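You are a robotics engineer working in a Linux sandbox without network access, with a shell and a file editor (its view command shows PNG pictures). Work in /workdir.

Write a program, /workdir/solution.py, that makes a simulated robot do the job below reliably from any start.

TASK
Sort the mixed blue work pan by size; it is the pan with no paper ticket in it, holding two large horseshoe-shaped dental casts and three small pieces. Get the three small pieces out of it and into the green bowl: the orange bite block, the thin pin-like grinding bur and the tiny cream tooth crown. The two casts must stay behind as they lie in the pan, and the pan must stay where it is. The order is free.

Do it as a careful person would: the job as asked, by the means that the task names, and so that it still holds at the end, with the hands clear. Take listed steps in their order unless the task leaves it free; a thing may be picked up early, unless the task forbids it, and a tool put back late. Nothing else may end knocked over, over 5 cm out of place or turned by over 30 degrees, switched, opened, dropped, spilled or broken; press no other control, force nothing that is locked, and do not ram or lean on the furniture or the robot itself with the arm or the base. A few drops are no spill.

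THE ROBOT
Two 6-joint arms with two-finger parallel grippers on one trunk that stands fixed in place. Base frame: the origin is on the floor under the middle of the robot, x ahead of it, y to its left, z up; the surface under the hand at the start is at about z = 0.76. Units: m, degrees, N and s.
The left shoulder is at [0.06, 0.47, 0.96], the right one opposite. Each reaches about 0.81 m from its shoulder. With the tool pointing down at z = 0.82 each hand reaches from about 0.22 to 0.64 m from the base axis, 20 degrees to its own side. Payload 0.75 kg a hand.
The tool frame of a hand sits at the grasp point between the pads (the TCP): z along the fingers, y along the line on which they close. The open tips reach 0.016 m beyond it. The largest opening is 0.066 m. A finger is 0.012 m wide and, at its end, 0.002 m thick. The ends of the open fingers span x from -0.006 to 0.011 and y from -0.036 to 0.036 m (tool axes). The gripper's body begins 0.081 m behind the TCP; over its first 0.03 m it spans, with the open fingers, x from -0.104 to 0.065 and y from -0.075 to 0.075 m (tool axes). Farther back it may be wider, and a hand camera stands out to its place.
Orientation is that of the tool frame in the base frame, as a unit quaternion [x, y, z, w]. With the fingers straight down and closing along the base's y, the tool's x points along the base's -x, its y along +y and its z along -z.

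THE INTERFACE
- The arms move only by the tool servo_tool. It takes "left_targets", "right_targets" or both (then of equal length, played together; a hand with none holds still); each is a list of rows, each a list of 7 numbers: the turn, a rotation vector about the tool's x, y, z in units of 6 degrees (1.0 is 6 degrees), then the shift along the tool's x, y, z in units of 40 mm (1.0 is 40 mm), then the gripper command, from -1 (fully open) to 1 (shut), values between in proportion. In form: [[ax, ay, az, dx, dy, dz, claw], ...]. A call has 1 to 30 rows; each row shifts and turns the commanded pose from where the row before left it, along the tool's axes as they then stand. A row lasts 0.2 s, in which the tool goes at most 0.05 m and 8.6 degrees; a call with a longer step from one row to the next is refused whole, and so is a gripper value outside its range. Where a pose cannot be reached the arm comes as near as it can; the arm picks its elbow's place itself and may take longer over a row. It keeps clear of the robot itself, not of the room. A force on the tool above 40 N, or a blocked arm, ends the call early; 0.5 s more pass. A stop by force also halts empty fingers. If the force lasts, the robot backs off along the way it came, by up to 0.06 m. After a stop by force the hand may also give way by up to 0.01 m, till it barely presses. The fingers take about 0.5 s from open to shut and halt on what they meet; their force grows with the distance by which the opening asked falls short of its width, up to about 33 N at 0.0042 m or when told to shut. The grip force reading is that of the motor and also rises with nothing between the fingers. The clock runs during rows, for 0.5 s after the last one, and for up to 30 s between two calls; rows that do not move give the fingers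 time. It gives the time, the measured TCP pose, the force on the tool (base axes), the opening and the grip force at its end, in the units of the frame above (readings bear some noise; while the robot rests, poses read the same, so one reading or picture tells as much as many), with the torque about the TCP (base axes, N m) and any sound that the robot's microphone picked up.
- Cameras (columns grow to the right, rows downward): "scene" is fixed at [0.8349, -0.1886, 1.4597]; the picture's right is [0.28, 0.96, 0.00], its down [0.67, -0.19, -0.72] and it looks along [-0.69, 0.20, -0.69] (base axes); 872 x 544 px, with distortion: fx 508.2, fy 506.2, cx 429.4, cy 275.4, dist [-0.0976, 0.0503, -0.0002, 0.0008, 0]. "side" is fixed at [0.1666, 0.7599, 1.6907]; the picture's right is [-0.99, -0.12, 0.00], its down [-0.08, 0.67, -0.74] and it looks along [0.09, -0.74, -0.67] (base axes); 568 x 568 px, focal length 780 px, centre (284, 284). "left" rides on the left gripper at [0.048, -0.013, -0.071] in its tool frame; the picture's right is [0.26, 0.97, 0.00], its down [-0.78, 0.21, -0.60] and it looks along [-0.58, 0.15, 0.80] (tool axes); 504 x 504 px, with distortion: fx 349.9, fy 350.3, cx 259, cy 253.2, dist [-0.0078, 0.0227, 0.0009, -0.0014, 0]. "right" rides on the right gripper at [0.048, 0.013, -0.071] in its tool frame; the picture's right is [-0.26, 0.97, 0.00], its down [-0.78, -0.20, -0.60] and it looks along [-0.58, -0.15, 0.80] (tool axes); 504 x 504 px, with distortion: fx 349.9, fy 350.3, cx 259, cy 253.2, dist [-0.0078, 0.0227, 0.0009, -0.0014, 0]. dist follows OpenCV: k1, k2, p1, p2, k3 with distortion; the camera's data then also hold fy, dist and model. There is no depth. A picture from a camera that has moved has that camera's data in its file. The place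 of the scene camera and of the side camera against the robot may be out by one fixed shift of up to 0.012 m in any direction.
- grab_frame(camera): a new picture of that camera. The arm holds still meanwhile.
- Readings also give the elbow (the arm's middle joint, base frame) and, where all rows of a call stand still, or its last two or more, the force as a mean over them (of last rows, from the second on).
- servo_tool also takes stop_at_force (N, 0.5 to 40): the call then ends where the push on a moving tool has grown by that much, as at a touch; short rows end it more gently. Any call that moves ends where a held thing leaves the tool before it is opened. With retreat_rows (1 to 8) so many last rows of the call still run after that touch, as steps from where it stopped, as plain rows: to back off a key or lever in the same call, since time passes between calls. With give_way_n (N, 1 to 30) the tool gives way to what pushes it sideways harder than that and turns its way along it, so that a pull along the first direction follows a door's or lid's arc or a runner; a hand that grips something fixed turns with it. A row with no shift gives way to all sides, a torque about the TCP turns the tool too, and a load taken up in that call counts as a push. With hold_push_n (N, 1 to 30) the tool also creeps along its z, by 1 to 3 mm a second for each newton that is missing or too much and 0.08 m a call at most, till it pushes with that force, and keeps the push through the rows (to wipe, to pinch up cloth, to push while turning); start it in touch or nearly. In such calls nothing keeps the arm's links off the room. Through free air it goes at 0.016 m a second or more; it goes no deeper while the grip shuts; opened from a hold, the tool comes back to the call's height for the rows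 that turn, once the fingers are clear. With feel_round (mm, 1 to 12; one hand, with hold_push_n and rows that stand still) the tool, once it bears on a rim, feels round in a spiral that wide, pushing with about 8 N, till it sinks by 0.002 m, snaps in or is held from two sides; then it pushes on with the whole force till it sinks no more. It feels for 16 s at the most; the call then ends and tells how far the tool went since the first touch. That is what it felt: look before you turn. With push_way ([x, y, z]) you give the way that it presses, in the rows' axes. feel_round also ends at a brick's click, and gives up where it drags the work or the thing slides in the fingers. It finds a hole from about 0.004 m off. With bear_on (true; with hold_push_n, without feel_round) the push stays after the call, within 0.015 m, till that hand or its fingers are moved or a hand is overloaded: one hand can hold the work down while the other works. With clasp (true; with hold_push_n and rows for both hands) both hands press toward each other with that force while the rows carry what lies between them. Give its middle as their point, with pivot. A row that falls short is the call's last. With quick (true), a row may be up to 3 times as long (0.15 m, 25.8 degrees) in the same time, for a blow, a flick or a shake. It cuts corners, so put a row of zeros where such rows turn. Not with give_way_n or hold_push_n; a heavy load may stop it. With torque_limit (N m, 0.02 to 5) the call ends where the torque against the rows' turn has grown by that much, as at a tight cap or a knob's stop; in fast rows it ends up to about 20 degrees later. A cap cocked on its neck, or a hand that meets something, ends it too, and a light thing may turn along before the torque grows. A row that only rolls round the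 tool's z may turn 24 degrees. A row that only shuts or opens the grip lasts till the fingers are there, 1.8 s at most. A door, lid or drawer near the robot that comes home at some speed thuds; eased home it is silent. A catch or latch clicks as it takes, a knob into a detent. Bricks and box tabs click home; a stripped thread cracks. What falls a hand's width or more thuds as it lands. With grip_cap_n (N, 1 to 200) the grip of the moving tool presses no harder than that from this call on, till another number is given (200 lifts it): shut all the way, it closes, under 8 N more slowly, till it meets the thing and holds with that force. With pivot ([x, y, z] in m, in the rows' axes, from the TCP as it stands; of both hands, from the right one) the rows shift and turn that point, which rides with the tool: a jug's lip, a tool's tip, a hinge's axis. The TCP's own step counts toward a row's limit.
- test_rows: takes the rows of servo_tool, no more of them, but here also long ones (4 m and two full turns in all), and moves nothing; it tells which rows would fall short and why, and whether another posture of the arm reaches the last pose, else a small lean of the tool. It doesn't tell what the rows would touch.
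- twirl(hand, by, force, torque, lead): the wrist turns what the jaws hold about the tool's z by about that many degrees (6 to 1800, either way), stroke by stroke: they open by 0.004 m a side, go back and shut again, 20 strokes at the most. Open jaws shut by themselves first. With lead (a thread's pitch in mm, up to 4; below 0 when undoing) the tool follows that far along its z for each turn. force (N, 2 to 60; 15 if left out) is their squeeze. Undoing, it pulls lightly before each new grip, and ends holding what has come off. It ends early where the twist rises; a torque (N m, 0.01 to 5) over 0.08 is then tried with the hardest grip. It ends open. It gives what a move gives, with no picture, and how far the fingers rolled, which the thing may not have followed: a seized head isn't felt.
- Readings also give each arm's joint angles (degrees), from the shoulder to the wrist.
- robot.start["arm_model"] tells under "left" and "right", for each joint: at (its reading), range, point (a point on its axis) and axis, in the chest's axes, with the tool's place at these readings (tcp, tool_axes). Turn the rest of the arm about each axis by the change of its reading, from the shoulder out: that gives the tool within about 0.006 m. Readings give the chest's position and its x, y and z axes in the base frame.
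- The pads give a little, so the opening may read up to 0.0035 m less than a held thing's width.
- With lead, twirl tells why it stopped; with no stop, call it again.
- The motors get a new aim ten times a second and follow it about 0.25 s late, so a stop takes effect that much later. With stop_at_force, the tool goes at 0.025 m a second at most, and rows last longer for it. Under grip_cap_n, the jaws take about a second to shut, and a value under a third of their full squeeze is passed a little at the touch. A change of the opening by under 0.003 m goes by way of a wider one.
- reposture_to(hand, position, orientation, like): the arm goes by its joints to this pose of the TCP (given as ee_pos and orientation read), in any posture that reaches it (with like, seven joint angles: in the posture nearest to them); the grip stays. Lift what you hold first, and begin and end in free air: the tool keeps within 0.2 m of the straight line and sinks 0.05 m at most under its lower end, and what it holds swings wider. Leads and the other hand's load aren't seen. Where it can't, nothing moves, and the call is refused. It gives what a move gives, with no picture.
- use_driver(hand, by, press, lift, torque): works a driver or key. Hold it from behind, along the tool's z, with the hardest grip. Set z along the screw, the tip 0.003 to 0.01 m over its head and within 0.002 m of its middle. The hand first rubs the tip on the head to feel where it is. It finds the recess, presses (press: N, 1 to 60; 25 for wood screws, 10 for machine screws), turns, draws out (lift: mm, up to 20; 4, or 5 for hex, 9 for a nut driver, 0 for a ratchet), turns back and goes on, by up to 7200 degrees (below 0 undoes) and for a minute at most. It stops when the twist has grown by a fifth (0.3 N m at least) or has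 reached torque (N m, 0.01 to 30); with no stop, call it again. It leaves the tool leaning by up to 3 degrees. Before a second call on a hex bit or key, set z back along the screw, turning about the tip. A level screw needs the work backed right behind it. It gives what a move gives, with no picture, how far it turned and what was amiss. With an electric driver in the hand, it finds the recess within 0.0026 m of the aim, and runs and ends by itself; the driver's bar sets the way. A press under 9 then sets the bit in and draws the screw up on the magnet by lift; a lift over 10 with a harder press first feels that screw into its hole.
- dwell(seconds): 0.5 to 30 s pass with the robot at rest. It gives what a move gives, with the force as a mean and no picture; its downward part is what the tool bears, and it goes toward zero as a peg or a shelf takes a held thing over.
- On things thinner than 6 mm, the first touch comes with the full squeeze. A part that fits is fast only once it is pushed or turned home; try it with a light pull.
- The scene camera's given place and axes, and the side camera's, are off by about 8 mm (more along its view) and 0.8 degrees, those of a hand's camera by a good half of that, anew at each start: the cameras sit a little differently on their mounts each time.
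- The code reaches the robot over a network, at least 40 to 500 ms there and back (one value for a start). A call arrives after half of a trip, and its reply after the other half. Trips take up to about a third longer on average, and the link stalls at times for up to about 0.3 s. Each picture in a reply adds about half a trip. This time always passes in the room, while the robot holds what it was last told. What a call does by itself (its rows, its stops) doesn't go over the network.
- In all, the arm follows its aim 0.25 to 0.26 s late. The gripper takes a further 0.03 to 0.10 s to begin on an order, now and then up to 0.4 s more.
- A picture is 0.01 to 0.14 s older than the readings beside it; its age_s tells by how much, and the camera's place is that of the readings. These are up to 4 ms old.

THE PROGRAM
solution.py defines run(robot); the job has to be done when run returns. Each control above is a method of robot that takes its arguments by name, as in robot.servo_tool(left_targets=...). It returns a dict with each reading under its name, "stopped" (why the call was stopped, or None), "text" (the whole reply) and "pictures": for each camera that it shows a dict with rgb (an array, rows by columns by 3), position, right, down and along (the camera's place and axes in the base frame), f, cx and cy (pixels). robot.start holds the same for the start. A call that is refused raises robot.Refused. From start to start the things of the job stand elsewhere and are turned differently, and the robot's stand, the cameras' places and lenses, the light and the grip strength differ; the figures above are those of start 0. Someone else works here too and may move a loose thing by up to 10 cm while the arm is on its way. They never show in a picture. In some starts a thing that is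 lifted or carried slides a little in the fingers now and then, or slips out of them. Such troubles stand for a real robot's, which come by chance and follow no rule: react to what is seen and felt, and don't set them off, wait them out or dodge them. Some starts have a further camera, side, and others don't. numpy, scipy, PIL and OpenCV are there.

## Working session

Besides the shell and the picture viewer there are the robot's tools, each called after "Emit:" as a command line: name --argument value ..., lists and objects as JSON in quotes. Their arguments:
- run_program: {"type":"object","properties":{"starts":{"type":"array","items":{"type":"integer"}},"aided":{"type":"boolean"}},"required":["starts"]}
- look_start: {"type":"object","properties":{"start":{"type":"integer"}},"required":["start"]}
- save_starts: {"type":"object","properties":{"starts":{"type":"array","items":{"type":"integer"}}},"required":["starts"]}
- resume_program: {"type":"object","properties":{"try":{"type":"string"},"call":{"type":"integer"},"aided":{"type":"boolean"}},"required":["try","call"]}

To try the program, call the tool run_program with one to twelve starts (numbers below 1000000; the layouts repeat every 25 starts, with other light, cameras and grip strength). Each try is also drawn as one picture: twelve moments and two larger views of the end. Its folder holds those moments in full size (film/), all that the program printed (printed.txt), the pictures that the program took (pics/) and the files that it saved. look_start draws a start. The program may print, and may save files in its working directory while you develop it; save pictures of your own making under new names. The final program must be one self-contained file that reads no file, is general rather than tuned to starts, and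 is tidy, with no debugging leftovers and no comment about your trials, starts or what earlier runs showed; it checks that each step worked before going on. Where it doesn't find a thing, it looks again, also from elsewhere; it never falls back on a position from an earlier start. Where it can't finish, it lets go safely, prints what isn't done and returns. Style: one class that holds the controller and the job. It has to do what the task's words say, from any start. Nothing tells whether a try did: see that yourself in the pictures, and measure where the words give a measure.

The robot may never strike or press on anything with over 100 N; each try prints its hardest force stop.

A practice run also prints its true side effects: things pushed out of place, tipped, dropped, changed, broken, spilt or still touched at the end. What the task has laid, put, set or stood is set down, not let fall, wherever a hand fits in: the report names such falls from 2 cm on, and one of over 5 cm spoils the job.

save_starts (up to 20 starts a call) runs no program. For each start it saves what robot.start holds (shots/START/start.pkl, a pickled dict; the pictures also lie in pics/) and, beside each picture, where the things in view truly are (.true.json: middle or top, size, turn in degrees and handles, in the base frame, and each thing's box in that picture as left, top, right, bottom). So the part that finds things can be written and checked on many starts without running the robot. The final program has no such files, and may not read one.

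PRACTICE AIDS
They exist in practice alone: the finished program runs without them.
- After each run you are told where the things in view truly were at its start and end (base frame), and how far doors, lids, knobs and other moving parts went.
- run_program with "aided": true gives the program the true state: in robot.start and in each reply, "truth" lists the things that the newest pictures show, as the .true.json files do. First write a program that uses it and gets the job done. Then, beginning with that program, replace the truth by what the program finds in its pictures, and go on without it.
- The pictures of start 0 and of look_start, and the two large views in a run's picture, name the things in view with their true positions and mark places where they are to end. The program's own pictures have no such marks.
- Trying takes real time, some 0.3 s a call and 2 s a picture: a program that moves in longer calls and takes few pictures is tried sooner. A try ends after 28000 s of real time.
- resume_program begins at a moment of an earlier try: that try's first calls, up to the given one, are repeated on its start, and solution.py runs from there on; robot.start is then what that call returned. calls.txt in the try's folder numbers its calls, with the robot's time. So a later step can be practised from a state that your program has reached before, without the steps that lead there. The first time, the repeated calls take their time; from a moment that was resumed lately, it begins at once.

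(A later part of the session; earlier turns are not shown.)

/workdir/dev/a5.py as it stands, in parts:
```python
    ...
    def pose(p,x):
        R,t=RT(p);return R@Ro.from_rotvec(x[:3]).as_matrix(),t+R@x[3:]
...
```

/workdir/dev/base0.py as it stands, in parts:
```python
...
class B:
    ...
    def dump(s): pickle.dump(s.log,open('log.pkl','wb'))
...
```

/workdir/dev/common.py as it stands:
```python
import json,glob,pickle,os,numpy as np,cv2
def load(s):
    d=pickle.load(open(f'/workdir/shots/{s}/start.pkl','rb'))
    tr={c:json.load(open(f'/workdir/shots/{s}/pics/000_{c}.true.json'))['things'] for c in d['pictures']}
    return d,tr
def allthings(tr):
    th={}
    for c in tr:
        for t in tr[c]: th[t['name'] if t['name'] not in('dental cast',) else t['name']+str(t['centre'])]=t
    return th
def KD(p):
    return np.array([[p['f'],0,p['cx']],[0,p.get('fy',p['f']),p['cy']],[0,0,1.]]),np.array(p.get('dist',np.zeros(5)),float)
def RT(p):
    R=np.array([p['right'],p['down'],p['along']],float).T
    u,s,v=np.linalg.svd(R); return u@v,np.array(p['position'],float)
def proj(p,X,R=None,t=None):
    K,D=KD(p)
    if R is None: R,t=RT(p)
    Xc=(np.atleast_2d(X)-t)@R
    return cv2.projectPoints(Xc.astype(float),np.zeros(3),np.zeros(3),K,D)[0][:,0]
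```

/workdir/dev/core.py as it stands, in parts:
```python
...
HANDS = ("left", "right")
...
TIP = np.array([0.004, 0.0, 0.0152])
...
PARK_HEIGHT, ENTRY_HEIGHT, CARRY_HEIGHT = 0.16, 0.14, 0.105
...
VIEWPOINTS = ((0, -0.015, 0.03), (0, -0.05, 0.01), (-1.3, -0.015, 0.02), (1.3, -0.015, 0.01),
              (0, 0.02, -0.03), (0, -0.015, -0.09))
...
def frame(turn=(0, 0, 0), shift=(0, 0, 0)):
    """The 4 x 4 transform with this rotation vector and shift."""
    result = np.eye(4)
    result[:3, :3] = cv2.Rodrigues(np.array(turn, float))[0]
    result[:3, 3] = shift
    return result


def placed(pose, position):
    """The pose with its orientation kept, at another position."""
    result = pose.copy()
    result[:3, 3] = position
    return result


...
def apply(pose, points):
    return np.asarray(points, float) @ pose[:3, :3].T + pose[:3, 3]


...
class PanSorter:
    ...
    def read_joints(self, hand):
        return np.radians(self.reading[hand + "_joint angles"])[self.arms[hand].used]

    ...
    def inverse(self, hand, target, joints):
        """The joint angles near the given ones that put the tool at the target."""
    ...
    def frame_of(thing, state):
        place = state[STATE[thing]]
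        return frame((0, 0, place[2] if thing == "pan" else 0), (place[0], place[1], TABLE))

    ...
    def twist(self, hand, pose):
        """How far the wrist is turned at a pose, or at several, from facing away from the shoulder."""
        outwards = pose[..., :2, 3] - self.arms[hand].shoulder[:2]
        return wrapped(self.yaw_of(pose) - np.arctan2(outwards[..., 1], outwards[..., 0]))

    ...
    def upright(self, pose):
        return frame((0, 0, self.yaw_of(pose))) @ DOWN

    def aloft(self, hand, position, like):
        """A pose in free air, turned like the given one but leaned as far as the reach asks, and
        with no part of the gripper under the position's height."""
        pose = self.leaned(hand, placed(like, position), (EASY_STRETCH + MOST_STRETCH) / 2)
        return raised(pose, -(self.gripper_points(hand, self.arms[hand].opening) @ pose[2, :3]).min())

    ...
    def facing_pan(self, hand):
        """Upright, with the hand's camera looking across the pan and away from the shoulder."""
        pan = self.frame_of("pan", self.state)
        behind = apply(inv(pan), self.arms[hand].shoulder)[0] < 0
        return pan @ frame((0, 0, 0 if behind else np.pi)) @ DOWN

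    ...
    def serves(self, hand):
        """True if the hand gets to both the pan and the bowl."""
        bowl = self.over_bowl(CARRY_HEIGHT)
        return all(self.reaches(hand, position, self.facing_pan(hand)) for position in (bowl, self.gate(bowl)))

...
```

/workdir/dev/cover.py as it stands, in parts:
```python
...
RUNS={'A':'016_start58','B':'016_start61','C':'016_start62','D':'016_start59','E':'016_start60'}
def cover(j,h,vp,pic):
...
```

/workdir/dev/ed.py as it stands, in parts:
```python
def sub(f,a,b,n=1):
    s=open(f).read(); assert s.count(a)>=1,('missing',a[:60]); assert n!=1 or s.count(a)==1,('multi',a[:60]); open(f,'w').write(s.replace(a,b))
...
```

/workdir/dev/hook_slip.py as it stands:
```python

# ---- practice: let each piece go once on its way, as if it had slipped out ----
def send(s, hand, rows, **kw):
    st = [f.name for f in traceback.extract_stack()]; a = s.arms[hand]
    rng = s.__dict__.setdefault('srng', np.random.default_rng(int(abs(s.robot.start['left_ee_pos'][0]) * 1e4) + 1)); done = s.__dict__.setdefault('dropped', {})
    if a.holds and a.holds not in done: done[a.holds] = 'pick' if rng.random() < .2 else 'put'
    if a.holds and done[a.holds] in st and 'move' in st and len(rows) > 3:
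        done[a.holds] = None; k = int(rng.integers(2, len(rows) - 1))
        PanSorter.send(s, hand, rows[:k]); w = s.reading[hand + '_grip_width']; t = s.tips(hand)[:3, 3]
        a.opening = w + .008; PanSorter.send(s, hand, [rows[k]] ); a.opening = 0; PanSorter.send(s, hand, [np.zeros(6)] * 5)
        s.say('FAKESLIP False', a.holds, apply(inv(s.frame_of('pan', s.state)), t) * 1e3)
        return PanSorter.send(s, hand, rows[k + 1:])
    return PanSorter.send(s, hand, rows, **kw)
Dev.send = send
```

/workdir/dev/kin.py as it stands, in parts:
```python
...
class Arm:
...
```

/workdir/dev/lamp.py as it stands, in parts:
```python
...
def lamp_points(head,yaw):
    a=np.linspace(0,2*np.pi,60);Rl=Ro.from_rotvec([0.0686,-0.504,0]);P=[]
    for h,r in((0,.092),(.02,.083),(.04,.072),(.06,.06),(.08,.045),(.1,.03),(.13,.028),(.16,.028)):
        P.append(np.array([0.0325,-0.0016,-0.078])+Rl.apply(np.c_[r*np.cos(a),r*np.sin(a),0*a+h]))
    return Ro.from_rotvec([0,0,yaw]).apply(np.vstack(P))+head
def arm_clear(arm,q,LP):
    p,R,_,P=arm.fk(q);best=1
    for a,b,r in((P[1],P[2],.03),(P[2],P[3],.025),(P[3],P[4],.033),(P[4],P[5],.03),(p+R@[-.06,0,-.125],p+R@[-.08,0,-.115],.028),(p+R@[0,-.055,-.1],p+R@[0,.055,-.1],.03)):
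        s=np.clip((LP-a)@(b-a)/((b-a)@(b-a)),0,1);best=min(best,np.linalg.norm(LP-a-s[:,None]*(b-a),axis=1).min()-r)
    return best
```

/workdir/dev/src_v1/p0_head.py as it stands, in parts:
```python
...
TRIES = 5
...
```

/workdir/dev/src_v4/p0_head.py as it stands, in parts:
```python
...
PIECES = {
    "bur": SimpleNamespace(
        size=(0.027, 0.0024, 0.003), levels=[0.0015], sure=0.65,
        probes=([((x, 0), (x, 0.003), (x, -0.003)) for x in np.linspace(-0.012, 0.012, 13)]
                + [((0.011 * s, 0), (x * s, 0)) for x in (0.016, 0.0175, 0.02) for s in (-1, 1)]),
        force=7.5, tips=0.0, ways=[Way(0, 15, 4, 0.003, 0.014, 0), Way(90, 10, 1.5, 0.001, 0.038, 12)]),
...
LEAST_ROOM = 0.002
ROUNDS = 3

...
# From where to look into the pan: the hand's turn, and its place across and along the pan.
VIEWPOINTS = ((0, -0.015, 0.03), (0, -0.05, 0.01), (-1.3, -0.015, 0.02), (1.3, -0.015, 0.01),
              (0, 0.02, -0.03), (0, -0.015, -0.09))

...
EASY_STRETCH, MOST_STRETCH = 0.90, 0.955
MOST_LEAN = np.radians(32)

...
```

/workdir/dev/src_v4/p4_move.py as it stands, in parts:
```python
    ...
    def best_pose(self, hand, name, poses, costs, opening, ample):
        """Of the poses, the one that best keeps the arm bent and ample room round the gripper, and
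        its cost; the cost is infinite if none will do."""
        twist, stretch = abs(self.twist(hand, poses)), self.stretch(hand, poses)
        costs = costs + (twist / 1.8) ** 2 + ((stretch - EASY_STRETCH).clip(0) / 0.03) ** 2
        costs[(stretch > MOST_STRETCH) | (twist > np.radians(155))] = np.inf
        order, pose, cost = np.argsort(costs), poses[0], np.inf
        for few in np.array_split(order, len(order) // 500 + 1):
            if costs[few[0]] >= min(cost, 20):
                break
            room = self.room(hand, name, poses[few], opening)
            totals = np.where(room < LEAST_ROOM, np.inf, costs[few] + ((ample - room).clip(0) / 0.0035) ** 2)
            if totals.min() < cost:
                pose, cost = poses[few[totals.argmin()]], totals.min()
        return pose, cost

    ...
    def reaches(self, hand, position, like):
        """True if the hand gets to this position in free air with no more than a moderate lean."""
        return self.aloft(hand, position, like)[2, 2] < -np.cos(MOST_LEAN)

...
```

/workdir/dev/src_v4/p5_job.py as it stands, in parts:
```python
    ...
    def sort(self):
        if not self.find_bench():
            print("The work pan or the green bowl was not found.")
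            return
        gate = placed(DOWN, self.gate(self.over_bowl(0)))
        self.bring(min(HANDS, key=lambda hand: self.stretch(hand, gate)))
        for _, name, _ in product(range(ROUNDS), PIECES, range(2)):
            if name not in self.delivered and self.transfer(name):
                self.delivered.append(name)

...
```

View /workdir/start0/pics/000_scene.png

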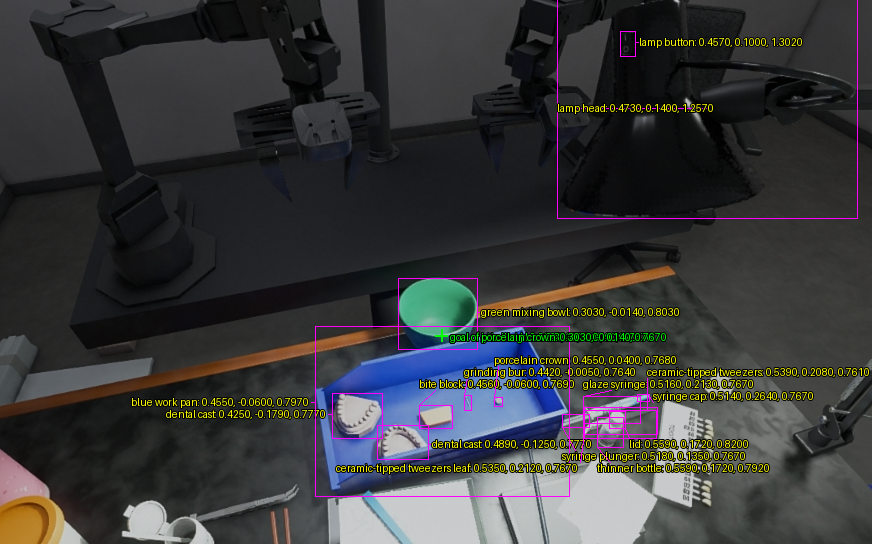

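```bash
cd /workdir; export OMP_NUM_THREADS=1; cat dev/lamp.py; cat > dev/cover2.py <<'E'
import sys; sys.path.insert(0,'dev')
from cover import *
from common import load as cload, allthings
from kin import Arm, joints as kj
from lamp import *
VPS=list(VIEWPOINTS)+list(itertools.product((0,-.8,.8,-1.3,1.3,-1.6,1.6,-2.0,2.0,-2.4,2.4),(-.06,-.04,-.015,.02),(-.09,-.03,.03,.06,.09)))
out={}
for L,run in RUNS.items():
    j,log=load(run); j.state=log[20]['state'].copy(); st=int(run.split('start')[1])%25
    th=allthings(cload(st)[1]); LP=lamp_points(np.array(th['lamp head']['centre']),np.radians(th['blue work pan']['yaw']))
    for h in HANDS:
        if not j.serves(h): continue
        A=Arm(j.robot.start,h); pic=j.robot.start['pictures'][h]
        for vp in VPS:
            c=cover(j,h,vp,pic)
            if c is None: continue
            t,x,y=vp; pan,facing=j.frame_of('pan',j.state),j.facing_pan(h); pose=j.aloft(h,apply(pan,(0,y,CARRY_HEIGHT))-x*facing[:3,0],frame((0,0,t))@facing)@frame(shift=-TIP)
            q=j.read_joints(h); 
            tw=j.twist(h,pose); q=j.inverse(h,placed(j.upright(j.facing_pan(h)),pose[:3,3]),q)
            for s in (.33,.66): q=j.inverse(h,placed(frame((0,0,t*s))@facing,pose[:3,3]),q)
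            q=j.inverse(h,pose,q)
            qq=kj(j.robot.start,h)*0; 
            qq=q if len(qq)==6 else np.insert(q,2,0)
            out[L,h,vp]=(c[0],arm_clear(A,qq,LP),tw); inside=c[1]
        print(L,h,flush=True)
pickle.dump((out,inside),open('dev/cover.pkl','wb'))
E
sed -n 1,40p dev/kin.py; time python dev/cover2.py
```

```text
import numpy as np
from scipy.spatial.transform import Rotation as Ro
def lamp_points(head,yaw):
    a=np.linspace(0,2*np.pi,60);Rl=Ro.from_rotvec([0.0686,-0.504,0]);P=[]
    for h,r in((0,.092),(.02,.083),(.04,.072),(.06,.06),(.08,.045),(.1,.03),(.13,.028),(.16,.028)):
        P.append(np.array([0.0325,-0.0016,-0.078])+Rl.apply(np.c_[r*np.cos(a),r*np.sin(a),0*a+h]))
    return Ro.from_rotvec([0,0,yaw]).apply(np.vstack(P))+head
def arm_clear(arm,q,LP):
    p,R,_,P=arm.fk(q);best=1
    for a,b,r in((P[1],P[2],.03),(P[2],P[3],.025),(P[3],P[4],.033),(P[4],P[5],.03),(p+R@[-.06,0,-.125],p+R@[-.08,0,-.115],.028),(p+R@[0,-.055,-.1],p+R@[0,.055,-.1],.03)):
        s=np.clip((LP-a)@(b-a)/((b-a)@(b-a)),0,1);best=min(best,np.linalg.norm(LP-a-s[:,None]*(b-a),axis=1).min()-r)
    return best
import numpy as np
from scipy.spatial.transform import Rotation as Ro
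class Arm:
    def __init__(s,start,h):
        m=start['arm_model'][h]; k=[0,1,3,4,5,6]; c=np.array(start['chest position'])
        s.q0=np.radians(np.array(m['at'])[k]); s.pt=np.array(m['point'])[k]+c; s.ax=np.array(m['axis'])[k]; s.ax/=np.linalg.norm(s.ax,axis=1)[:,None]
        s.tcp=np.array(m['tcp'])+c; s.R0=Ro.from_matrix(np.array(m['tool_axes']).T).as_matrix()
    def fk(s,q):
        R=np.eye(3);t=np.zeros(3);P=[];A=[]
        for j in range(6):
            P.append(R@s.pt[j]+t);A.append(R@s.ax[j])
            Q=Ro.from_rotvec(s.ax[j]*(q[j]-s.q0[j])).as_matrix()
            t=t+R@(s.pt[j]-Q@s.pt[j]);R=R@Q
        p=R@s.tcp+t;P=np.array(P);A=np.array(A)
        return p,R@s.R0,np.vstack([np.cross(A,p-P).T,A.T]),P
    def ik(s,p,R,q):
        q=q.copy()
        for _ in range(40):
            a,B,J,_=s.fk(q);e=np.r_[p-a,Ro.from_matrix(R@B.T).as_rotvec()]
            if np.abs(e).max()<1e-6:break
            d=np.linalg.solve(J.T@J+1e-7*np.eye(6),J.T@e);q+=d*min(1,0.3/np.abs(d).max())
        return q
def joints(o,h): return np.radians(np.array(o[h+'_joint angles'])[[0,1,3,4,5,6]])
A left
A right
B left
B right
Still running in the background as job /tmp/bash_jobs.1000/f835671bfbcb (pid 7487).
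```

```bash
cd /workdir; export OMP_NUM_THREADS=1; tail -12 /tmp/bash_jobs.1000/f835671bfbcb/stdout; cat > dev/cover3.py <<'E'
import sys,pickle; sys.path.insert(0,'dev')
from rep import *
out,inside=pickle.load(open('dev/cover.pkl','rb'))
cases=sorted({k[:2] for k in out}); vps=sorted({k[2] for k in out}); print(cases)
Ls=sorted({c[0] for c in cases})
def lamp(vp): return min([out[c+(vp,)][1] for c in cases if c+(vp,) in out])
def cov(sel):
    per=[np.any([out[c+(v,)][0] for v in sel if c+(v,) in out]+[inside&False],0) for c in cases]
    return per
def score(sel):
    per=cov(sel); a=np.mean([p.sum()/inside.sum() for p in per]); b=np.mean([np.any([p for p,c in zip(per,cases) if c[0]==L],0).sum()/inside.sum() for L in Ls]); return a,b
for vp in VIEWPOINTS: print(vp,'lamp %.0f'%(lamp(vp)*1e3),[c[0]+c[1][0] for c in cases if c+(vp,) in out], np.round(score([vp]),3))
print(score(VIEWPOINTS))
for first in (VIEWPOINTS[:1],VIEWPOINTS[:2]):
    sel=list(first)
    for k in range(7):
        v=max([v for v in vps if lamp(v)>.025],key=lambda v:sum(score(sel+[v]))); sel.append(v); print(v,'lamp %.0f'%(lamp(v)*1e3),np.round(score(sel),3),[c[0]+c[1][0] for c in cases if c+(v,) in out])
    print()
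ims=[np.where(inside,p*200+40,0) for p in cov(sel)]; ims0=[np.where(inside,p*200+40,0) for p in cov(VIEWPOINTS)]
cv2.imwrite('dev/m1.png',cv2.resize(np.vstack([np.hstack(ims)[::-1],np.hstack(ims0)[::-1]]).astype(np.uint8),None,fx=3,fy=3,interpolation=0))
E
python dev/cover3.py
```

```text
            d=np.linalg.solve(J.T@J+1e-7*np.eye(6),J.T@e);q+=d*min(1,0.3/np.abs(d).max())
        return q
def joints(o,h): return np.radians(np.array(o[h+'_joint angles'])[[0,1,3,4,5,6]])
A left
A right
B left
B right
C right
D left
D right
E left
E right
[('A', 'left'), ('A', 'right'), ('B', 'left'), ('B', 'right'), ('C', 'right'), ('D', 'left'), ('D', 'right'), ('E', 'left'), ('E', 'right')]
(0, -0.015, 0.03) lamp 44 ['Al', 'Ar', 'Bl', 'Br', 'Cr', 'Dl', 'Dr', 'El', 'Er'] [0.438 0.528]
(0, -0.05, 0.01) lamp 73 ['Al', 'Ar', 'Bl', 'Br', 'Cr', 'Dl', 'Dr', 'El', 'Er'] [0.445 0.502]
(-1.3, -0.015, 0.02) lamp 52 ['Al', 'Ar', 'Bl', 'Br', 'Cr', 'Dl', 'Dr', 'El', 'Er'] [0.599 0.69 ]
(1.3, -0.015, 0.01) lamp 52 ['Al', 'Ar', 'Bl', 'Br', 'Cr', 'Dl', 'Dr', 'El', 'Er'] [0.511 0.595]
(0, 0.02, -0.03) lamp 51 ['Ar', 'Bl', 'Br', 'Cr', 'Dl', 'Dr', 'El', 'Er'] [0.285 0.374]
(0, -0.015, -0.09) lamp 93 ['Ar', 'Bl', 'Br', 'Cr', 'Dl', 'Dr', 'Er'] [0.26  0.365]
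(np.float64(0.9043543543543545), np.float64(0.9622297297297298))
(1.3, -0.04, -0.09) lamp 107 [0.855 0.955] ['Ar', 'Bl', 'Br', 'Cr', 'Dl', 'Dr', 'El', 'Er']
(-1.3, -0.015, 0.03) lamp 48 [0.937 1.   ] ['Al', 'Ar', 'Bl', 'Br', 'Cr', 'Dl', 'Dr', 'El', 'Er']
(1.6, -0.04, -0.03) lamp 84 [0.991 1.   ] ['Al', 'Ar', 'Bl', 'Br', 'Cr', 'Dl', 'Dr', 'El', 'Er']
(-1.6, -0.04, 0.09) lamp 36 [0.999 1.   ] ['Al', 'Ar', 'Bl', 'Dl', 'El', 'Er']
(0, -0.06, 0.06) lamp 57 [1. 1.] ['Al', 'Ar', 'Bl', 'Br', 'Cr', 'Dl', 'Dr', 'El', 'Er']
(-2.4, -0.06, -0.09) lamp 122 [1. 1.] ['Bl', 'Cr', 'Dl', 'El']
(-2.4, -0.06, -0.09) lamp 122 [1. 1.] ['Bl', 'Cr', 'Dl', 'El']

(1.3, -0.04, -0.09) lamp 107 [0.892 0.971] ['Ar', 'Bl', 'Br', 'Cr', 'Dl', 'Dr', 'El', 'Er']
(-1.3, -0.015, 0.02) lamp 52 [0.947 1.   ] ['Al', 'Ar', 'Bl', 'Br', 'Cr', 'Dl', 'Dr', 'El', 'Er']
(1.6, -0.04, -0.03) lamp 84 [0.993 1.   ] ['Al', 'Ar', 'Bl', 'Br', 'Cr', 'Dl', 'Dr', 'El', 'Er']
(-1.6, -0.04, 0.09) lamp 36 [0.999 1.   ] ['Al', 'Ar', 'Bl', 'Dl', 'El', 'Er']
(0, -0.06, 0.06) lamp 57 [1. 1.] ['Al', 'Ar', 'Bl', 'Br', 'Cr', 'Dl', 'Dr', 'El', 'Er']
(-2.4, -0.06, -0.09) lamp 122 [1. 1.] ['Bl', 'Cr', 'Dl', 'El']
(-2.4, -0.06, -0.09) lamp 122 [1. 1.] ['Bl', 'Cr', 'Dl', 'El']
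```

```bash
cd /workdir; export OMP_NUM_THREADS=1; cat > /tmp/e.py <<'E'
import sys; sys.path.insert(0,'dev')
from ed import *
sub('src/p0_head.py','''VIEWPOINTS = ((0, -0.015, 0.03), (0, -0.05, 0.01), (-1.3, -0.015, 0.02), (1.3, -0.015, 0.01),
              (0, 0.02, -0.03), (0, -0.015, -0.09))''','''VIEWPOINTS = ((0, -0.015, 0.03), (0, -0.05, 0.01), (-1.3, -0.015, 0.02), (-1.6, -0.04, 0.08),
              (0, 0.02, -0.03), (1.6, -0.04, -0.03), (1.3, -0.04, -0.09))''')
sub('src/p0_head.py','MOST_LEAN = np.radians(32)','MOST_LEAN, MOST_TWIST = np.radians([32, 155])')
sub('src/p0_head.py','ROUNDS = 3','ROUNDS, TRIES = 2, 4')
sub('src/p4_move.py','(twist > np.radians(155))','(twist > MOST_TWIST)')
sub('src/p4_move.py','''        """True if the hand gets to this position in free air with no more than a moderate lean."""
        return self.aloft(hand, position, like)[2, 2] < -np.cos(MOST_LEAN)''','''        """True if the hand gets to this position in free air without too much lean or twist."""
        pose = self.aloft(hand, position, like)
        return pose[2, 2] < -np.cos(MOST_LEAN) and abs(self.twist(hand, pose)) < MOST_TWIST''')
sub('src/p5_job.py','range(ROUNDS), PIECES, range(2))','range(ROUNDS), PIECES, range(TRIES))')
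E
python /tmp/e.py; dev/mk.sh dev/hook.py dev/hook_slip.py; grep -n "FAKESLIP\|SEARCH_PAN\|PICK\|PUT \|IN_BOWL" runs/017_start77/trace.txt | head -50; python - <<'E'
import pickle
d=pickle.load(open('runs/017_start77/log.pkl','rb')); print(d['start']['arm_model']['left']['range'])
E
python dev/h2.py 017_start77 | tail -20
```

```text
18: 13  27.0 SEARCH_PAN right bur -> True 
44: 31  63.0 PICK bur right -> False 
54: 36  70.2 SEARCH_PAN right bur -> True 
82: 56 115.3 PICK bur right -> True 
83: 59 120.1 FAKESLIP False bur [-24.5  70.7  71.2]
85: 60 123.0 PUT bur right -> False 
94: 64 131.8 SEARCH_PAN right crown -> True 
119: 81 168.1 PICK crown right -> True 
120: 84 173.4 FAKESLIP False crown [  2.9  46.5  92.5]
122: 85 176.1 PUT crown right -> False 
131: 89 182.2 SEARCH_PAN right crown -> True 
157:107 217.5 PICK crown right -> True 
170:118 234.9 PUT crown right -> True 
173:120 236.6 IN_BOWL crown right -> True 
181:125 244.8 SEARCH_PAN right bite block -> True 
205:141 279.2 PICK bite block right -> True 
206:144 286.3 FAKESLIP False bite block [-52.6  12.6 105.4]
208:145 287.9 PUT bite block right -> False 
216:149 294.1 SEARCH_PAN right bite block -> True 
241:166 337.3 PICK bite block right -> True 
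254:177 356.2 PUT bite block right -> True 
257:179 357.8 IN_BOWL bite block right -> True 
279:194 401.8 SEARCH_PAN right bur -> False 
284:198 411.3 IN_BOWL bur right -> False 
306:213 452.6 SEARCH_PAN right bur -> False 
311:217 462.6 IN_BOWL bur right -> False 
333:232 503.0 SEARCH_PAN right bur -> False 
338:236 512.6 IN_BOWL bur right -> False 
360:251 555.0 SEARCH_PAN right bur -> False 
365:255 564.7 IN_BOWL bur right -> False 
[[-175.0, 175.0], [-104.0, 70.0], [0.0, 0.0], [2.0, 178.0], [-175.0, 175.0], [-105.0, 126.0], [-175.0, 175.0]]
017_start77 ['30 transfer/pick/grip bur [34 52  1]', '31 transfer/pick/grip crown [8 6 0]', '31 transfer/pick/grip pan [3 3 0]', '55 transfer/pick/grip pan [3 3 0]', '176 transfer/put/set_down/grip block [ -3  -1 -20]', '176 transfer/put/set_down/grip crown [-12   3  -6]']
```

Emit:
run_program --starts '[77,67,78,79,80,81]' --aided true

```text
start 77: the program ran to its end; ended at 639 s after 305 calls; force stops 0; side effects: none; picture: runs/018_start77/film.png
truly, at the start (base frame, m): bite block middle [0.386, -0.33, 0.769], turned -135.0 degrees; green mixing bowl middle [0.313, -0.199, 0.803], turned -135.0 degrees; grinding bur middle [0.415, -0.281, 0.764], turned -135.0 degrees; porcelain crown middle [0.456, -0.258, 0.768], turned -135.0 degrees; dental cast middle [0.28, -0.391, 0.777], turned 16.0 degrees; dental cast middle [0.363, -0.399, 0.777], turned -124.0 degrees; stirring stick middle [0.356, -0.62, 0.82], turned -46.0 degrees; stirring stick middle [0.347, -0.629, 0.819], turned -43.0 degrees; blue spatula middle [0.426, -0.504, 0.771], turned -19.0 degrees; paper tissue middle [0.427, -0.486, 0.768]; paper tissue middle [0.433, -0.514, 0.769]; powder jar lid middle [0.173, -0.659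, 0.84], turned to 128.0 degrees (shut 0.0, open 170.0); glass slab middle [0.441, -0.509, 0.763], turned -142.0 degrees; powder spoon middle [0.201, -0.659, 0.819], turned -126.0 degrees; red rinse bowl middle [0.334, -0.663, 0.789], turned -135.0 degrees; lamp button middle [0.5, -0.217, 1.302], slid to -0.0 (shut 0.0, open 0.003)
truly, at the end (base frame, m): bite block middle [0.362, -0.304, 0.785], turned 109.0 degrees; green mixing bowl middle [0.313, -0.199, 0.803], turned -135.0 degrees; grinding bur middle [0.31, -0.203, 0.765], turned 175.0 degrees; dental cast middle [0.279, -0.392, 0.777], turned 16.0 degrees; dental cast middle [0.363, -0.399, 0.777], turned -124.0 degrees; blue work pan middle [0.384, -0.329, 0.797], turned -45.0 degrees; locking tweezers leaf middle [0.222, -0.581, 0.768], turned to 4.5 degrees (shut 0.0, open 4.0); locking tweezers middle [0.221, -0.577, 0.761], turned 44.0 degrees; blue spatula middle [0.426, -0.504, 0.771], turned -19.0 degrees; paper tissue middle [0.427, -0.486, 0.768]; paper tissue middle [0.433, -0.514, 0.769]; glass slab middle [0.441, -0.509, 0.763], turned -142.0 degrees; stirring stick middle [0.356, -0.62, 0.82], turned -46.0 degrees; tweezers slide lock middle [0.178, -0.623, 0.765], slid to 0.0 (shut 0.0, open 0.08); stirring stick middle [0.347, -0.629, 0.819], turned -43.0 degrees; powder jar lid middle [0.173, -0.659, 0.84], turned to 128.0 degrees (shut 0.0, open 170.0)
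truly, parts that move: powder jar lid turns from 0 (shut) to 170 (open) degrees: 128 at the start, 128 to 128 on the way, 128 at the end; lamp button slides from 0 (shut) to 3 (open) mm: -0 at the start, -0 to -0 on the way, -0 at the end; locking tweezers leaf turns from 0 (shut) to 4 (open) degrees: 4.5 at the start, 4.5 to 4.5 on the way, 4.5 at the end; tweezers slide lock slides from 0 (shut) to 80 (open) mm: 0 at the start, 0 to 0 on the way, 0 at the end; syringe plunger slides from 0 (shut) to 45 (open) mm: -0 at the start, -0 to -0 on the way, -0 at the end; ceramic-tipped tweezers leaf turns from 0 (shut) to 4 (open) degrees: 4.5 at the start, 4.5 to 4.5 on the way, 4.5 at the end
Not seen in the bowl: bite block
t 638.9 calls 305 ['FAKESLIP False bur [-6.1 36.2 91.0]', 'PUT bur right -> False ', 'FAKESLIP False crown [  0.5  42.7  92.3]', 'PUT crown right -> False ', 'IN_BOWL crown right -> False ', 'SEARCH_PAN right crown -> False ', 'FAKESLIP False bite block [-68.1  34.3 104.3]', 'PUT bite block right -> False ', 'SEARCH_PAN right bite block -> False ']

start 67: the program ran to its end; ended at 506 s after 227 calls; force stops 0; side effects: none; picture: runs/018_start67/film.png
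truly, at the start (base frame, m): bite block middle [0.406, -0.01, 0.769], turned -90.0 degrees; green mixing bowl middle [0.262, 0.03, 0.803], turned -90.0 degrees; grinding bur middle [0.392, 0.045, 0.764], turned -90.0 degrees; porcelain crown middle [0.405, 0.09, 0.768], turned -90.0 degrees; dental cast middle [0.375, -0.129, 0.777], turned 61.0 degrees; dental cast middle [0.439, -0.075, 0.777], turned -79.0 degrees; lamp head middle [0.423, 0.19, 1.257], turned to -0.0 degrees (shut 0.0, open 35.0); lamp button middle [0.407, 0.15, 1.302], slid to -0.0 (shut 0.0, open 0.003); blue work pan middle [0.405, -0.01, 0.797], turned 0.0 degrees; blue spatula middle [0.558, -0.105, 0.771], turned 26.0 degrees; locking tweezers leaf middle [0.468, -0.305, 0.768], turned to 4.5 degrees (shut 0.0, open 4.0); paper tissue middle [0.545, -0.092, 0.768]; locking tweezers middle [0.464, -0.302, 0.761], turned 89.0 degrees; stirring stick middle [0.59, -0.237, 0.82], turned -1.0 degrees; stirring stick middle [0.59, -0.249, 0.819], turned 2.0 degrees; paper tissue middle [0.57, -0.107, 0.769]
truly, at the end (base frame, m): bite block middle [0.259, 0.035, 0.774], turned -130.0 degrees; green mixing bowl middle [0.262, 0.03, 0.803], turned -90.0 degrees; grinding bur middle [0.266, 0.03, 0.766], turned -175.0 degrees; porcelain crown middle [0.279, 0.029, 0.769], turned -90.0 degrees; dental cast middle [0.375, -0.133, 0.777], turned 61.0 degrees; dental cast middle [0.439, -0.08, 0.777], turned -79.0 degrees; powder jar lid middle [0.488, -0.394, 0.84], turned to 128.0 degrees (shut 0.0, open 170.0); syringe cap middle [0.464, 0.314, 0.767], turned 92.0 degrees; locking tweezers leaf middle [0.468, -0.305, 0.768], turned to 4.5 degrees (shut 0.0, open 4.0); tweezers slide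 lock middle [0.467, -0.364, 0.765], slid to 0.0 (shut 0.0, open 0.08); locking tweezers middle [0.464, -0.302, 0.761], turned 89.0 degrees; glaze syringe middle [0.466, 0.263, 0.767], turned 92.0 degrees; pink flask middle [0.388, -0.593, 0.866], turned -90.0 degrees; powder spoon middle [0.508, -0.374, 0.819], turned -81.0 degrees; ceramic-tipped tweezers leaf middle [0.485, 0.262, 0.767], turned to 4.5 degrees (shut 0.0, open 4.0); ceramic-tipped tweezers middle [0.489, 0.258, 0.761], turned -90.0 degrees
truly, parts that move: lamp head turns from 0 (shut) to 35 (open) degrees: -0 at the start, -0 to -0 on the way, -0 at the end; lamp button slides from 0 (shut) to 3 (open) mm: -0 at the start, -0 to -0 on the way, -0 at the end; locking tweezers leaf turns from 0 (shut) to 4 (open) degrees: 4.5 at the start, 4.5 to 4.5 on the way, 4.5 at the end; syringe plunger slides from 0 (shut) to 45 (open) mm: -0 at the start, -0 to -0 on the way, -0 at the end; ceramic-tipped tweezers leaf turns from 0 (shut) to 4 (open) degrees: 4.5 at the start, 4.5 to 4.5 on the way, 4.5 at the end; powder jar lid turns from 0 (shut) to 170 (open) degrees: 128 at the start, 128 to 128 on the way, 128 at the end; tweezers slide lock slides from 0 (shut) to 80 (open) mm: 0 at the start, 0 to 0 on the way, 0 at the end
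All three pieces are in the bowl.
t 505.6 calls 227 ['FAKESLIP False bur [-9.5 43.2 74.2]', 'PUT bur left -> False ', 'FAKESLIP False crown [-124.5   44.9  107.0]', 'PUT crown left -> False ', 'SEARCH_PAN left crown -> False ', 'FAKESLIP False bite block [-27.6  -9.2  55.7]', 'PUT bite block left -> False ']

start 78: the program ran to its end; ended at 915 s after 421 calls; force stops 0; side effects: none; picture: runs/018_start78/film.png
truly, at the start (base frame, m): bite block middle [0.456, -0.06, 0.769], turned -90.0 degrees; green mixing bowl middle [0.312, -0.02, 0.803], turned -90.0 degrees; grinding bur middle [0.442, -0.005, 0.764], turned -90.0 degrees; porcelain crown middle [0.455, 0.04, 0.768], turned -90.0 degrees; dental cast middle [0.425, -0.179, 0.777], turned 61.0 degrees; dental cast middle [0.489, -0.125, 0.777], turned -79.0 degrees; blue work pan middle [0.455, -0.06, 0.797], turned 0.0 degrees; lamp head middle [0.473, 0.14, 1.257], turned to -0.0 degrees (shut 0.0, open 35.0); lamp button middle [0.457, 0.1, 1.302], slid to -0.0 (shut 0.0, open 0.003); paper tissue middle [0.595, -0.142, 0.768]; blue spatula middle [0.608, -0.155, 0.771], turned 26.0 degrees; lid middle [0.559, 0.172, 0.82], turned -115.0 degrees; paper tissue middle [0.62, -0.157, 0.769]; syringe plunger middle [0.518, 0.135, 0.767], slid to -0.0 (shut 0.0, open 0.045); glass slab middle [0.622, -0.148, 0.763], turned -97.0 degrees; locking tweezers leaf middle [0.518, -0.355, 0.768], turned to 4.5 degrees (shut 0.0, open 4.0)
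truly, at the end (base frame, m): bite block middle [0.476, -0.054, 0.776], turned -72.0 degrees; green mixing bowl middle [0.312, -0.02, 0.803], turned -90.0 degrees; grinding bur middle [0.3, 0.001, 0.765], turned 133.0 degrees; porcelain crown middle [0.309, -0.014, 0.769], turned 56.0 degrees; dental cast middle [0.425, -0.174, 0.777], turned 61.0 degrees; dental cast middle [0.489, -0.121, 0.777], turned -79.0 degrees; locking tweezers leaf middle [0.518, -0.355, 0.768], turned to 4.5 degrees (shut 0.0, open 4.0); locking tweezers middle [0.514, -0.352, 0.761], turned 89.0 degrees; powder jar lid middle [0.538, -0.444, 0.84], turned to 128.0 degrees (shut 0.0, open 170.0); syringe cap middle [0.514, 0.264, 0.767], turned 92.0 degrees; tweezers slide lock middle [0.517, -0.414, 0.765], slid to 0.0 (shut 0.0, open 0.08); stone die middle [0.533, 0.4, 0.773], turned -70.0 degrees; powder spoon middle [0.558, -0.424, 0.819], turned -81.0 degrees; glaze syringe middle [0.516, 0.213, 0.767], turned 92.0 degrees; porcelain powder jar middle [0.556, -0.41, 0.79], turned -160.0 degrees; pink flask middle [0.438, -0.643, 0.866], turned -90.0 degrees
truly, parts that move: lamp head turns from 0 (shut) to 35 (open) degrees: -0 at the start, -0 to -0 on the way, -0 at the end; lamp button slides from 0 (shut) to 3 (open) mm: -0 at the start, -0 to -0 on the way, -0 at the end; syringe plunger slides from 0 (shut) to 45 (open) mm: -0 at the start, -0 to -0 on the way, -0 at the end; locking tweezers leaf turns from 0 (shut) to 4 (open) degrees: 4.5 at the start, 4.5 to 4.5 on the way, 4.5 at the end; ceramic-tipped tweezers leaf turns from 0 (shut) to 4 (open) degrees: 4.5 at the start, 4.5 to 4.5 on the way, 4.5 at the end; powder jar lid turns from 0 (shut) to 170 (open) degrees: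 128 at the start, 128 to 128 on the way, 128 at the end; tweezers slide lock slides from 0 (shut) to 80 (open) mm: 0 at the start, 0 to 0 on the way, 0 at the end
Not seen in the bowl: bite block
t 914.7 calls 421 ['FAKESLIP False bur [-89.7  36.3 106.4]', 'PUT bur right -> False ', 'SEARCH_PAN right bur -> False ', 'FAKESLIP False crown [ -6.3  33.3 104.4]', 'PUT crown left -> False ', 'FAKESLIP False bite block [  0.9  -1.6 106.7]', 'PUT bite block right -> False ', 'STOP stopped in row 6 (right hand): the held thing left the ', 'SEARCH_PAN right bite block -> False ']

start 79: the program ran to its end; ended at 369 s after 164 calls; force stops 0; side effects: none; picture: runs/018_start79/film.png
truly, at the start (base frame, m): bite block middle [0.406, -0.01, 0.769], turned -90.0 degrees; green mixing bowl middle [0.262, 0.03, 0.803], turned -90.0 degrees; grinding bur middle [0.392, 0.045, 0.764], turned -90.0 degrees; porcelain crown middle [0.405, 0.09, 0.768], turned -90.0 degrees; dental cast middle [0.375, -0.129, 0.777], turned 61.0 degrees; dental cast middle [0.439, -0.075, 0.777], turned -79.0 degrees; lamp head middle [0.423, 0.19, 1.257], turned to -0.0 degrees (shut 0.0, open 35.0); lamp button middle [0.407, 0.15, 1.302], slid to -0.0 (shut 0.0, open 0.003); blue work pan middle [0.405, -0.01, 0.797], turned 0.0 degrees; paper tissue middle [0.545, -0.092, 0.768]; blue spatula middle [0.558, -0.105, 0.771], turned 26.0 degrees; lid middle [0.509, 0.222, 0.82], turned -115.0 degrees; locking tweezers leaf middle [0.468, -0.305, 0.768], turned to 4.5 degrees (shut 0.0, open 4.0); syringe plunger middle [0.468, 0.185, 0.767], slid to -0.0 (shut 0.0, open 0.045); paper tissue middle [0.57, -0.108, 0.769]; upper lamp arm middle [0.524, 0.397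, 1.281], turned to -0.0 degrees (shut 0.0, open 45.0)
truly, at the end (base frame, m): bite block middle [0.259, 0.033, 0.772], turned -122.0 degrees; green mixing bowl middle [0.262, 0.03, 0.803], turned -90.0 degrees; grinding bur middle [0.262, 0.025, 0.765], turned -88.0 degrees; porcelain crown middle [0.28, 0.029, 0.769], turned -33.0 degrees; dental cast middle [0.375, -0.13, 0.777], turned 61.0 degrees; dental cast middle [0.439, -0.077, 0.777], turned -79.0 degrees; powder jar lid middle [0.488, -0.394, 0.84], turned to 128.0 degrees (shut 0.0, open 170.0); pink flask lid middle [0.388, -0.593, 0.975], turned -90.0 degrees; tweezers slide lock middle [0.467, -0.365, 0.765], slid to 0.0 (shut 0.0, open 0.08); syringe cap middle [0.464, 0.314, 0.767], turned 91.0 degrees; locking tweezers leaf middle [0.468, -0.305, 0.768], turned to 4.5 degrees (shut 0.0, open 4.0); locking tweezers middle [0.464, -0.302, 0.761], turned 89.0 degrees; pink flask middle [0.388, -0.593, 0.866], turned -90.0 degrees; glaze syringe middle [0.466, 0.263, 0.767], turned 91.0 degrees; powder spoon middle [0.508, -0.374, 0.819], turned -81.0 degrees; porcelain powder jar middle [0.506, -0.36, 0.79], turned -160.0 degrees
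truly, parts that move: lamp head turns from 0 (shut) to 35 (open) degrees: -0 at the start, -0 to -0 on the way, -0 at the end; lamp button slides from 0 (shut) to 3 (open) mm: -0 at the start, -0 to -0 on the way, -0 at the end; locking tweezers leaf turns from 0 (shut) to 4 (open) degrees: 4.5 at the start, 4.5 to 4.5 on the way, 4.5 at the end; syringe plunger slides from 0 (shut) to 45 (open) mm: -0 at the start, -0 to -0 on the way, -0 at the end; upper lamp arm turns from 0 (shut) to 45 (open) degrees: -0 at the start, -0 to -0 on the way, -0 at the end; ceramic-tipped tweezers leaf turns from 0 (shut) to 4 (open) degrees: 4.5 at the start, 4.5 to 4.5 on the way, 4.5 at the end; powder jar lid turns from 0 (shut) to 170 (open) degrees: 128 at the start, 128 to 128 on the way, 128 at the end; tweezers slide lock slides from 0 (shut) to 80 (open) mm: 0 at the start, 0 to 0 on the way, 0 at the end
All three pieces are in the bowl.
t 369.3 calls 164 ['FAKESLIP False bur [-103.2   36.1  107.4]', 'PUT bur left -> False ', 'SEARCH_PAN left bur -> False ', 'FAKESLIP False crown [-123.4   41.4  105.1]', 'PUT crown left -> False ', 'SEARCH_PAN left crown -> False ', 'FAKESLIP False bite block [   4.1   11.4  103.4]', 'PUT bite block left -> False ']

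start 80: the program ran to its end; ended at 493 s after 265 calls; force stops 0; side effects: none; picture: runs/018_start80/film.png
truly, at the start (base frame, m): bite block middle [0.456, -0.01, 0.769], turned -90.0 degrees; green mixing bowl middle [0.312, 0.03, 0.803], turned -90.0 degrees; grinding bur middle [0.442, 0.045, 0.764], turned -90.0 degrees; porcelain crown middle [0.455, 0.09, 0.768], turned -90.0 degrees; dental cast middle [0.425, -0.129, 0.777], turned 61.0 degrees; dental cast middle [0.489, -0.075, 0.777], turned -79.0 degrees; lamp head middle [0.473, 0.19, 1.257], turned to -0.0 degrees (shut 0.0, open 35.0); lamp button middle [0.457, 0.15, 1.302], slid to -0.0 (shut 0.0, open 0.003); blue work pan middle [0.455, -0.01, 0.797], turned 0.0 degrees; lid middle [0.559, 0.222, 0.82], turned -115.0 degrees; paper tissue middle [0.595, -0.092, 0.768]; blue spatula middle [0.608, -0.105, 0.771], turned 26.0 degrees; syringe plunger middle [0.518, 0.185, 0.767], slid to -0.0 (shut 0.0, open 0.045); locking tweezers leaf middle [0.518, -0.305, 0.768], turned to 4.5 degrees (shut 0.0, open 4.0)
truly, at the end (base frame, m): bite block middle [0.306, 0.029, 0.773], turned -79.0 degrees; green mixing bowl middle [0.312, 0.03, 0.803], turned -90.0 degrees; porcelain crown middle [0.286, 0.026, 0.769], turned -61.0 degrees; dental cast middle [0.429, -0.14, 0.777], turned 59.0 degrees; dental cast middle [0.496, -0.09, 0.777], turned -81.0 degrees; pink flask lid middle [0.438, -0.593, 0.975], turned -90.0 degrees; powder jar lid middle [0.538, -0.394, 0.84], turned to 128.0 degrees (shut 0.0, open 170.0); pink flask middle [0.438, -0.593, 0.866], turned -90.0 degrees; syringe cap middle [0.514, 0.314, 0.767], turned 91.0 degrees; locking tweezers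 leaf middle [0.518, -0.305, 0.768], turned to 4.5 degrees (shut 0.0, open 4.0); tweezers slide lock middle [0.517, -0.365, 0.765], slid to 0.0 (shut 0.0, open 0.08); locking tweezers middle [0.514, -0.302, 0.761], turned 89.0 degrees; glaze syringe middle [0.516, 0.263, 0.767], turned 91.0 degrees; powder spoon middle [0.558, -0.374, 0.819], turned -81.0 degrees; ceramic-tipped tweezers leaf middle [0.535, 0.262, 0.767], turned to 4.5 degrees (shut 0.0, open 4.0); porcelain powder jar middle [0.556, -0.36, 0.79], turned -160.0 degrees
truly, parts that move: lamp head turns from 0 (shut) to 35 (open) degrees: -0 at the start, -0 to -0 on the way, -0 at the end; lamp button slides from 0 (shut) to 3 (open) mm: -0 at the start, -0 to -0 on the way, -0 at the end; syringe plunger slides from 0 (shut) to 45 (open) mm: -0 at the start, -0 to -0 on the way, -0 at the end; locking tweezers leaf turns from 0 (shut) to 4 (open) degrees: 4.5 at the start, 4.5 to 4.5 on the way, 4.5 at the end; ceramic-tipped tweezers leaf turns from 0 (shut) to 4 (open) degrees: 4.5 at the start, 4.5 to 4.5 on the way, 4.5 at the end; powder jar lid turns from 0 (shut) to 170 (open) degrees: 128 at the start, 128 to 128 on the way, 128 at the end; tweezers slide lock slides from 0 (shut) to 80 (open) mm: 0 at the start, 0 to 0 on the way, 0 at the end
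All three pieces are in the bowl.
t 492.8 calls 265 ['FAKESLIP False bur [-14.0  57.7   8.0]', 'FAKESLIP False crown [ -2.8 104.7  30.2]', 'FAKESLIP False bite block [  0.7   5.8  13.0]']

start 81: the program ran to its end; ended at 482 s after 259 calls; force stops 0; side effects: none; picture: runs/018_start81/film.png
truly, at the start (base frame, m): bite block middle [0.406, 0.04, 0.769], turned -90.0 degrees; green mixing bowl middle [0.262, 0.08, 0.803], turned -90.0 degrees; grinding bur middle [0.392, 0.095, 0.764], turned -90.0 degrees; porcelain crown middle [0.405, 0.14, 0.768], turned -90.0 degrees; dental cast middle [0.375, -0.079, 0.777], turned 61.0 degrees; dental cast middle [0.439, -0.025, 0.777], turned -79.0 degrees; lamp head middle [0.423, 0.24, 1.257], turned to -0.0 degrees (shut 0.0, open 35.0); blue work pan middle [0.405, 0.04, 0.797], turned 0.0 degrees; blue spatula middle [0.558, -0.055, 0.771], turned 26.0 degrees; locking tweezers leaf middle [0.468, -0.255, 0.768], turned to 4.5 degrees (shut 0.0, open 4.0); stirring stick middle [0.59, -0.187, 0.82], turned -1.0 degrees; paper tissue middle [0.545, -0.042, 0.768]; stirring stick middle [0.59, -0.199, 0.819], turned 2.0 degrees; locking tweezers middle [0.464, -0.252, 0.761], turned 89.0 degrees; paper tissue middle [0.57, -0.057, 0.769]; powder jar lid middle [0.488, -0.344, 0.84], turned to 128.0 degrees (shut 0.0, open 170.0)
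truly, at the end (base frame, m): bite block middle [0.255, 0.082, 0.775], turned -100.0 degrees; green mixing bowl middle [0.262, 0.08, 0.803], turned -90.0 degrees; porcelain crown middle [0.272, 0.084, 0.769], turned -68.0 degrees; dental cast middle [0.374, -0.078, 0.777], turned 61.0 degrees; dental cast middle [0.438, -0.023, 0.777], turned -79.0 degrees; pink flask lid middle [0.388, -0.543, 0.975], turned -90.0 degrees; pink flask middle [0.388, -0.543, 0.866], turned -90.0 degrees; powder jar lid middle [0.488, -0.344, 0.84], turned to 128.0 degrees (shut 0.0, open 170.0); syringe cap middle [0.464, 0.364, 0.767], turned 92.0 degrees; tweezers slide lock middle [0.467, -0.314, 0.765], slid to 0.0 (shut 0.0, open 0.08); glaze syringe middle [0.466, 0.313, 0.767], turned 92.0 degrees; orange lid middle [0.497, -0.463, 0.889], turned -90.0 degrees; powder spoon middle [0.508, -0.324, 0.819], turned -81.0 degrees; locking tweezers leaf middle [0.468, -0.255, 0.768], turned to 4.5 degrees (shut 0.0, open 4.0); locking tweezers middle [0.464, -0.252, 0.761], turned 89.0 degrees; ceramic-tipped tweezers leaf middle [0.485, 0.312, 0.767], turned to 4.5 degrees (shut 0.0, open 4.0)
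truly, parts that move: lamp head turns from 0 (shut) to 35 (open) degrees: -0 at the start, -0 to -0 on the way, -0 at the end; locking tweezers leaf turns from 0 (shut) to 4 (open) degrees: 4.5 at the start, 4.5 to 4.5 on the way, 4.5 at the end; powder jar lid turns from 0 (shut) to 170 (open) degrees: 128 at the start, 128 to 128 on the way, 128 at the end; syringe plunger slides from 0 (shut) to 45 (open) mm: -0 at the start, -0 to -0 on the way, -0 at the end; ceramic-tipped tweezers leaf turns from 0 (shut) to 4 (open) degrees: 4.5 at the start, 4.5 to 4.5 on the way, 4.5 at the end; tweezers slide lock slides from 0 (shut) to 80 (open) mm: 0 at the start, 0 to 0 on the way, 0 at the end
All three pieces are in the bowl.
t 482.2 calls 259 ['FAKESLIP False bur [-12.3  30.2 105.5]', 'PUT bur left -> False ', 'LINE_UP bur left -> False ', 'STOP stopped in row 4 (left hand): the held thing left the t', 'FAKESLIP False crown [-55.3  32.4 103.4]', 'PUT crown left -> False ', 'FAKESLIP False bite block [-20.3 -14.1   6.1]']
```

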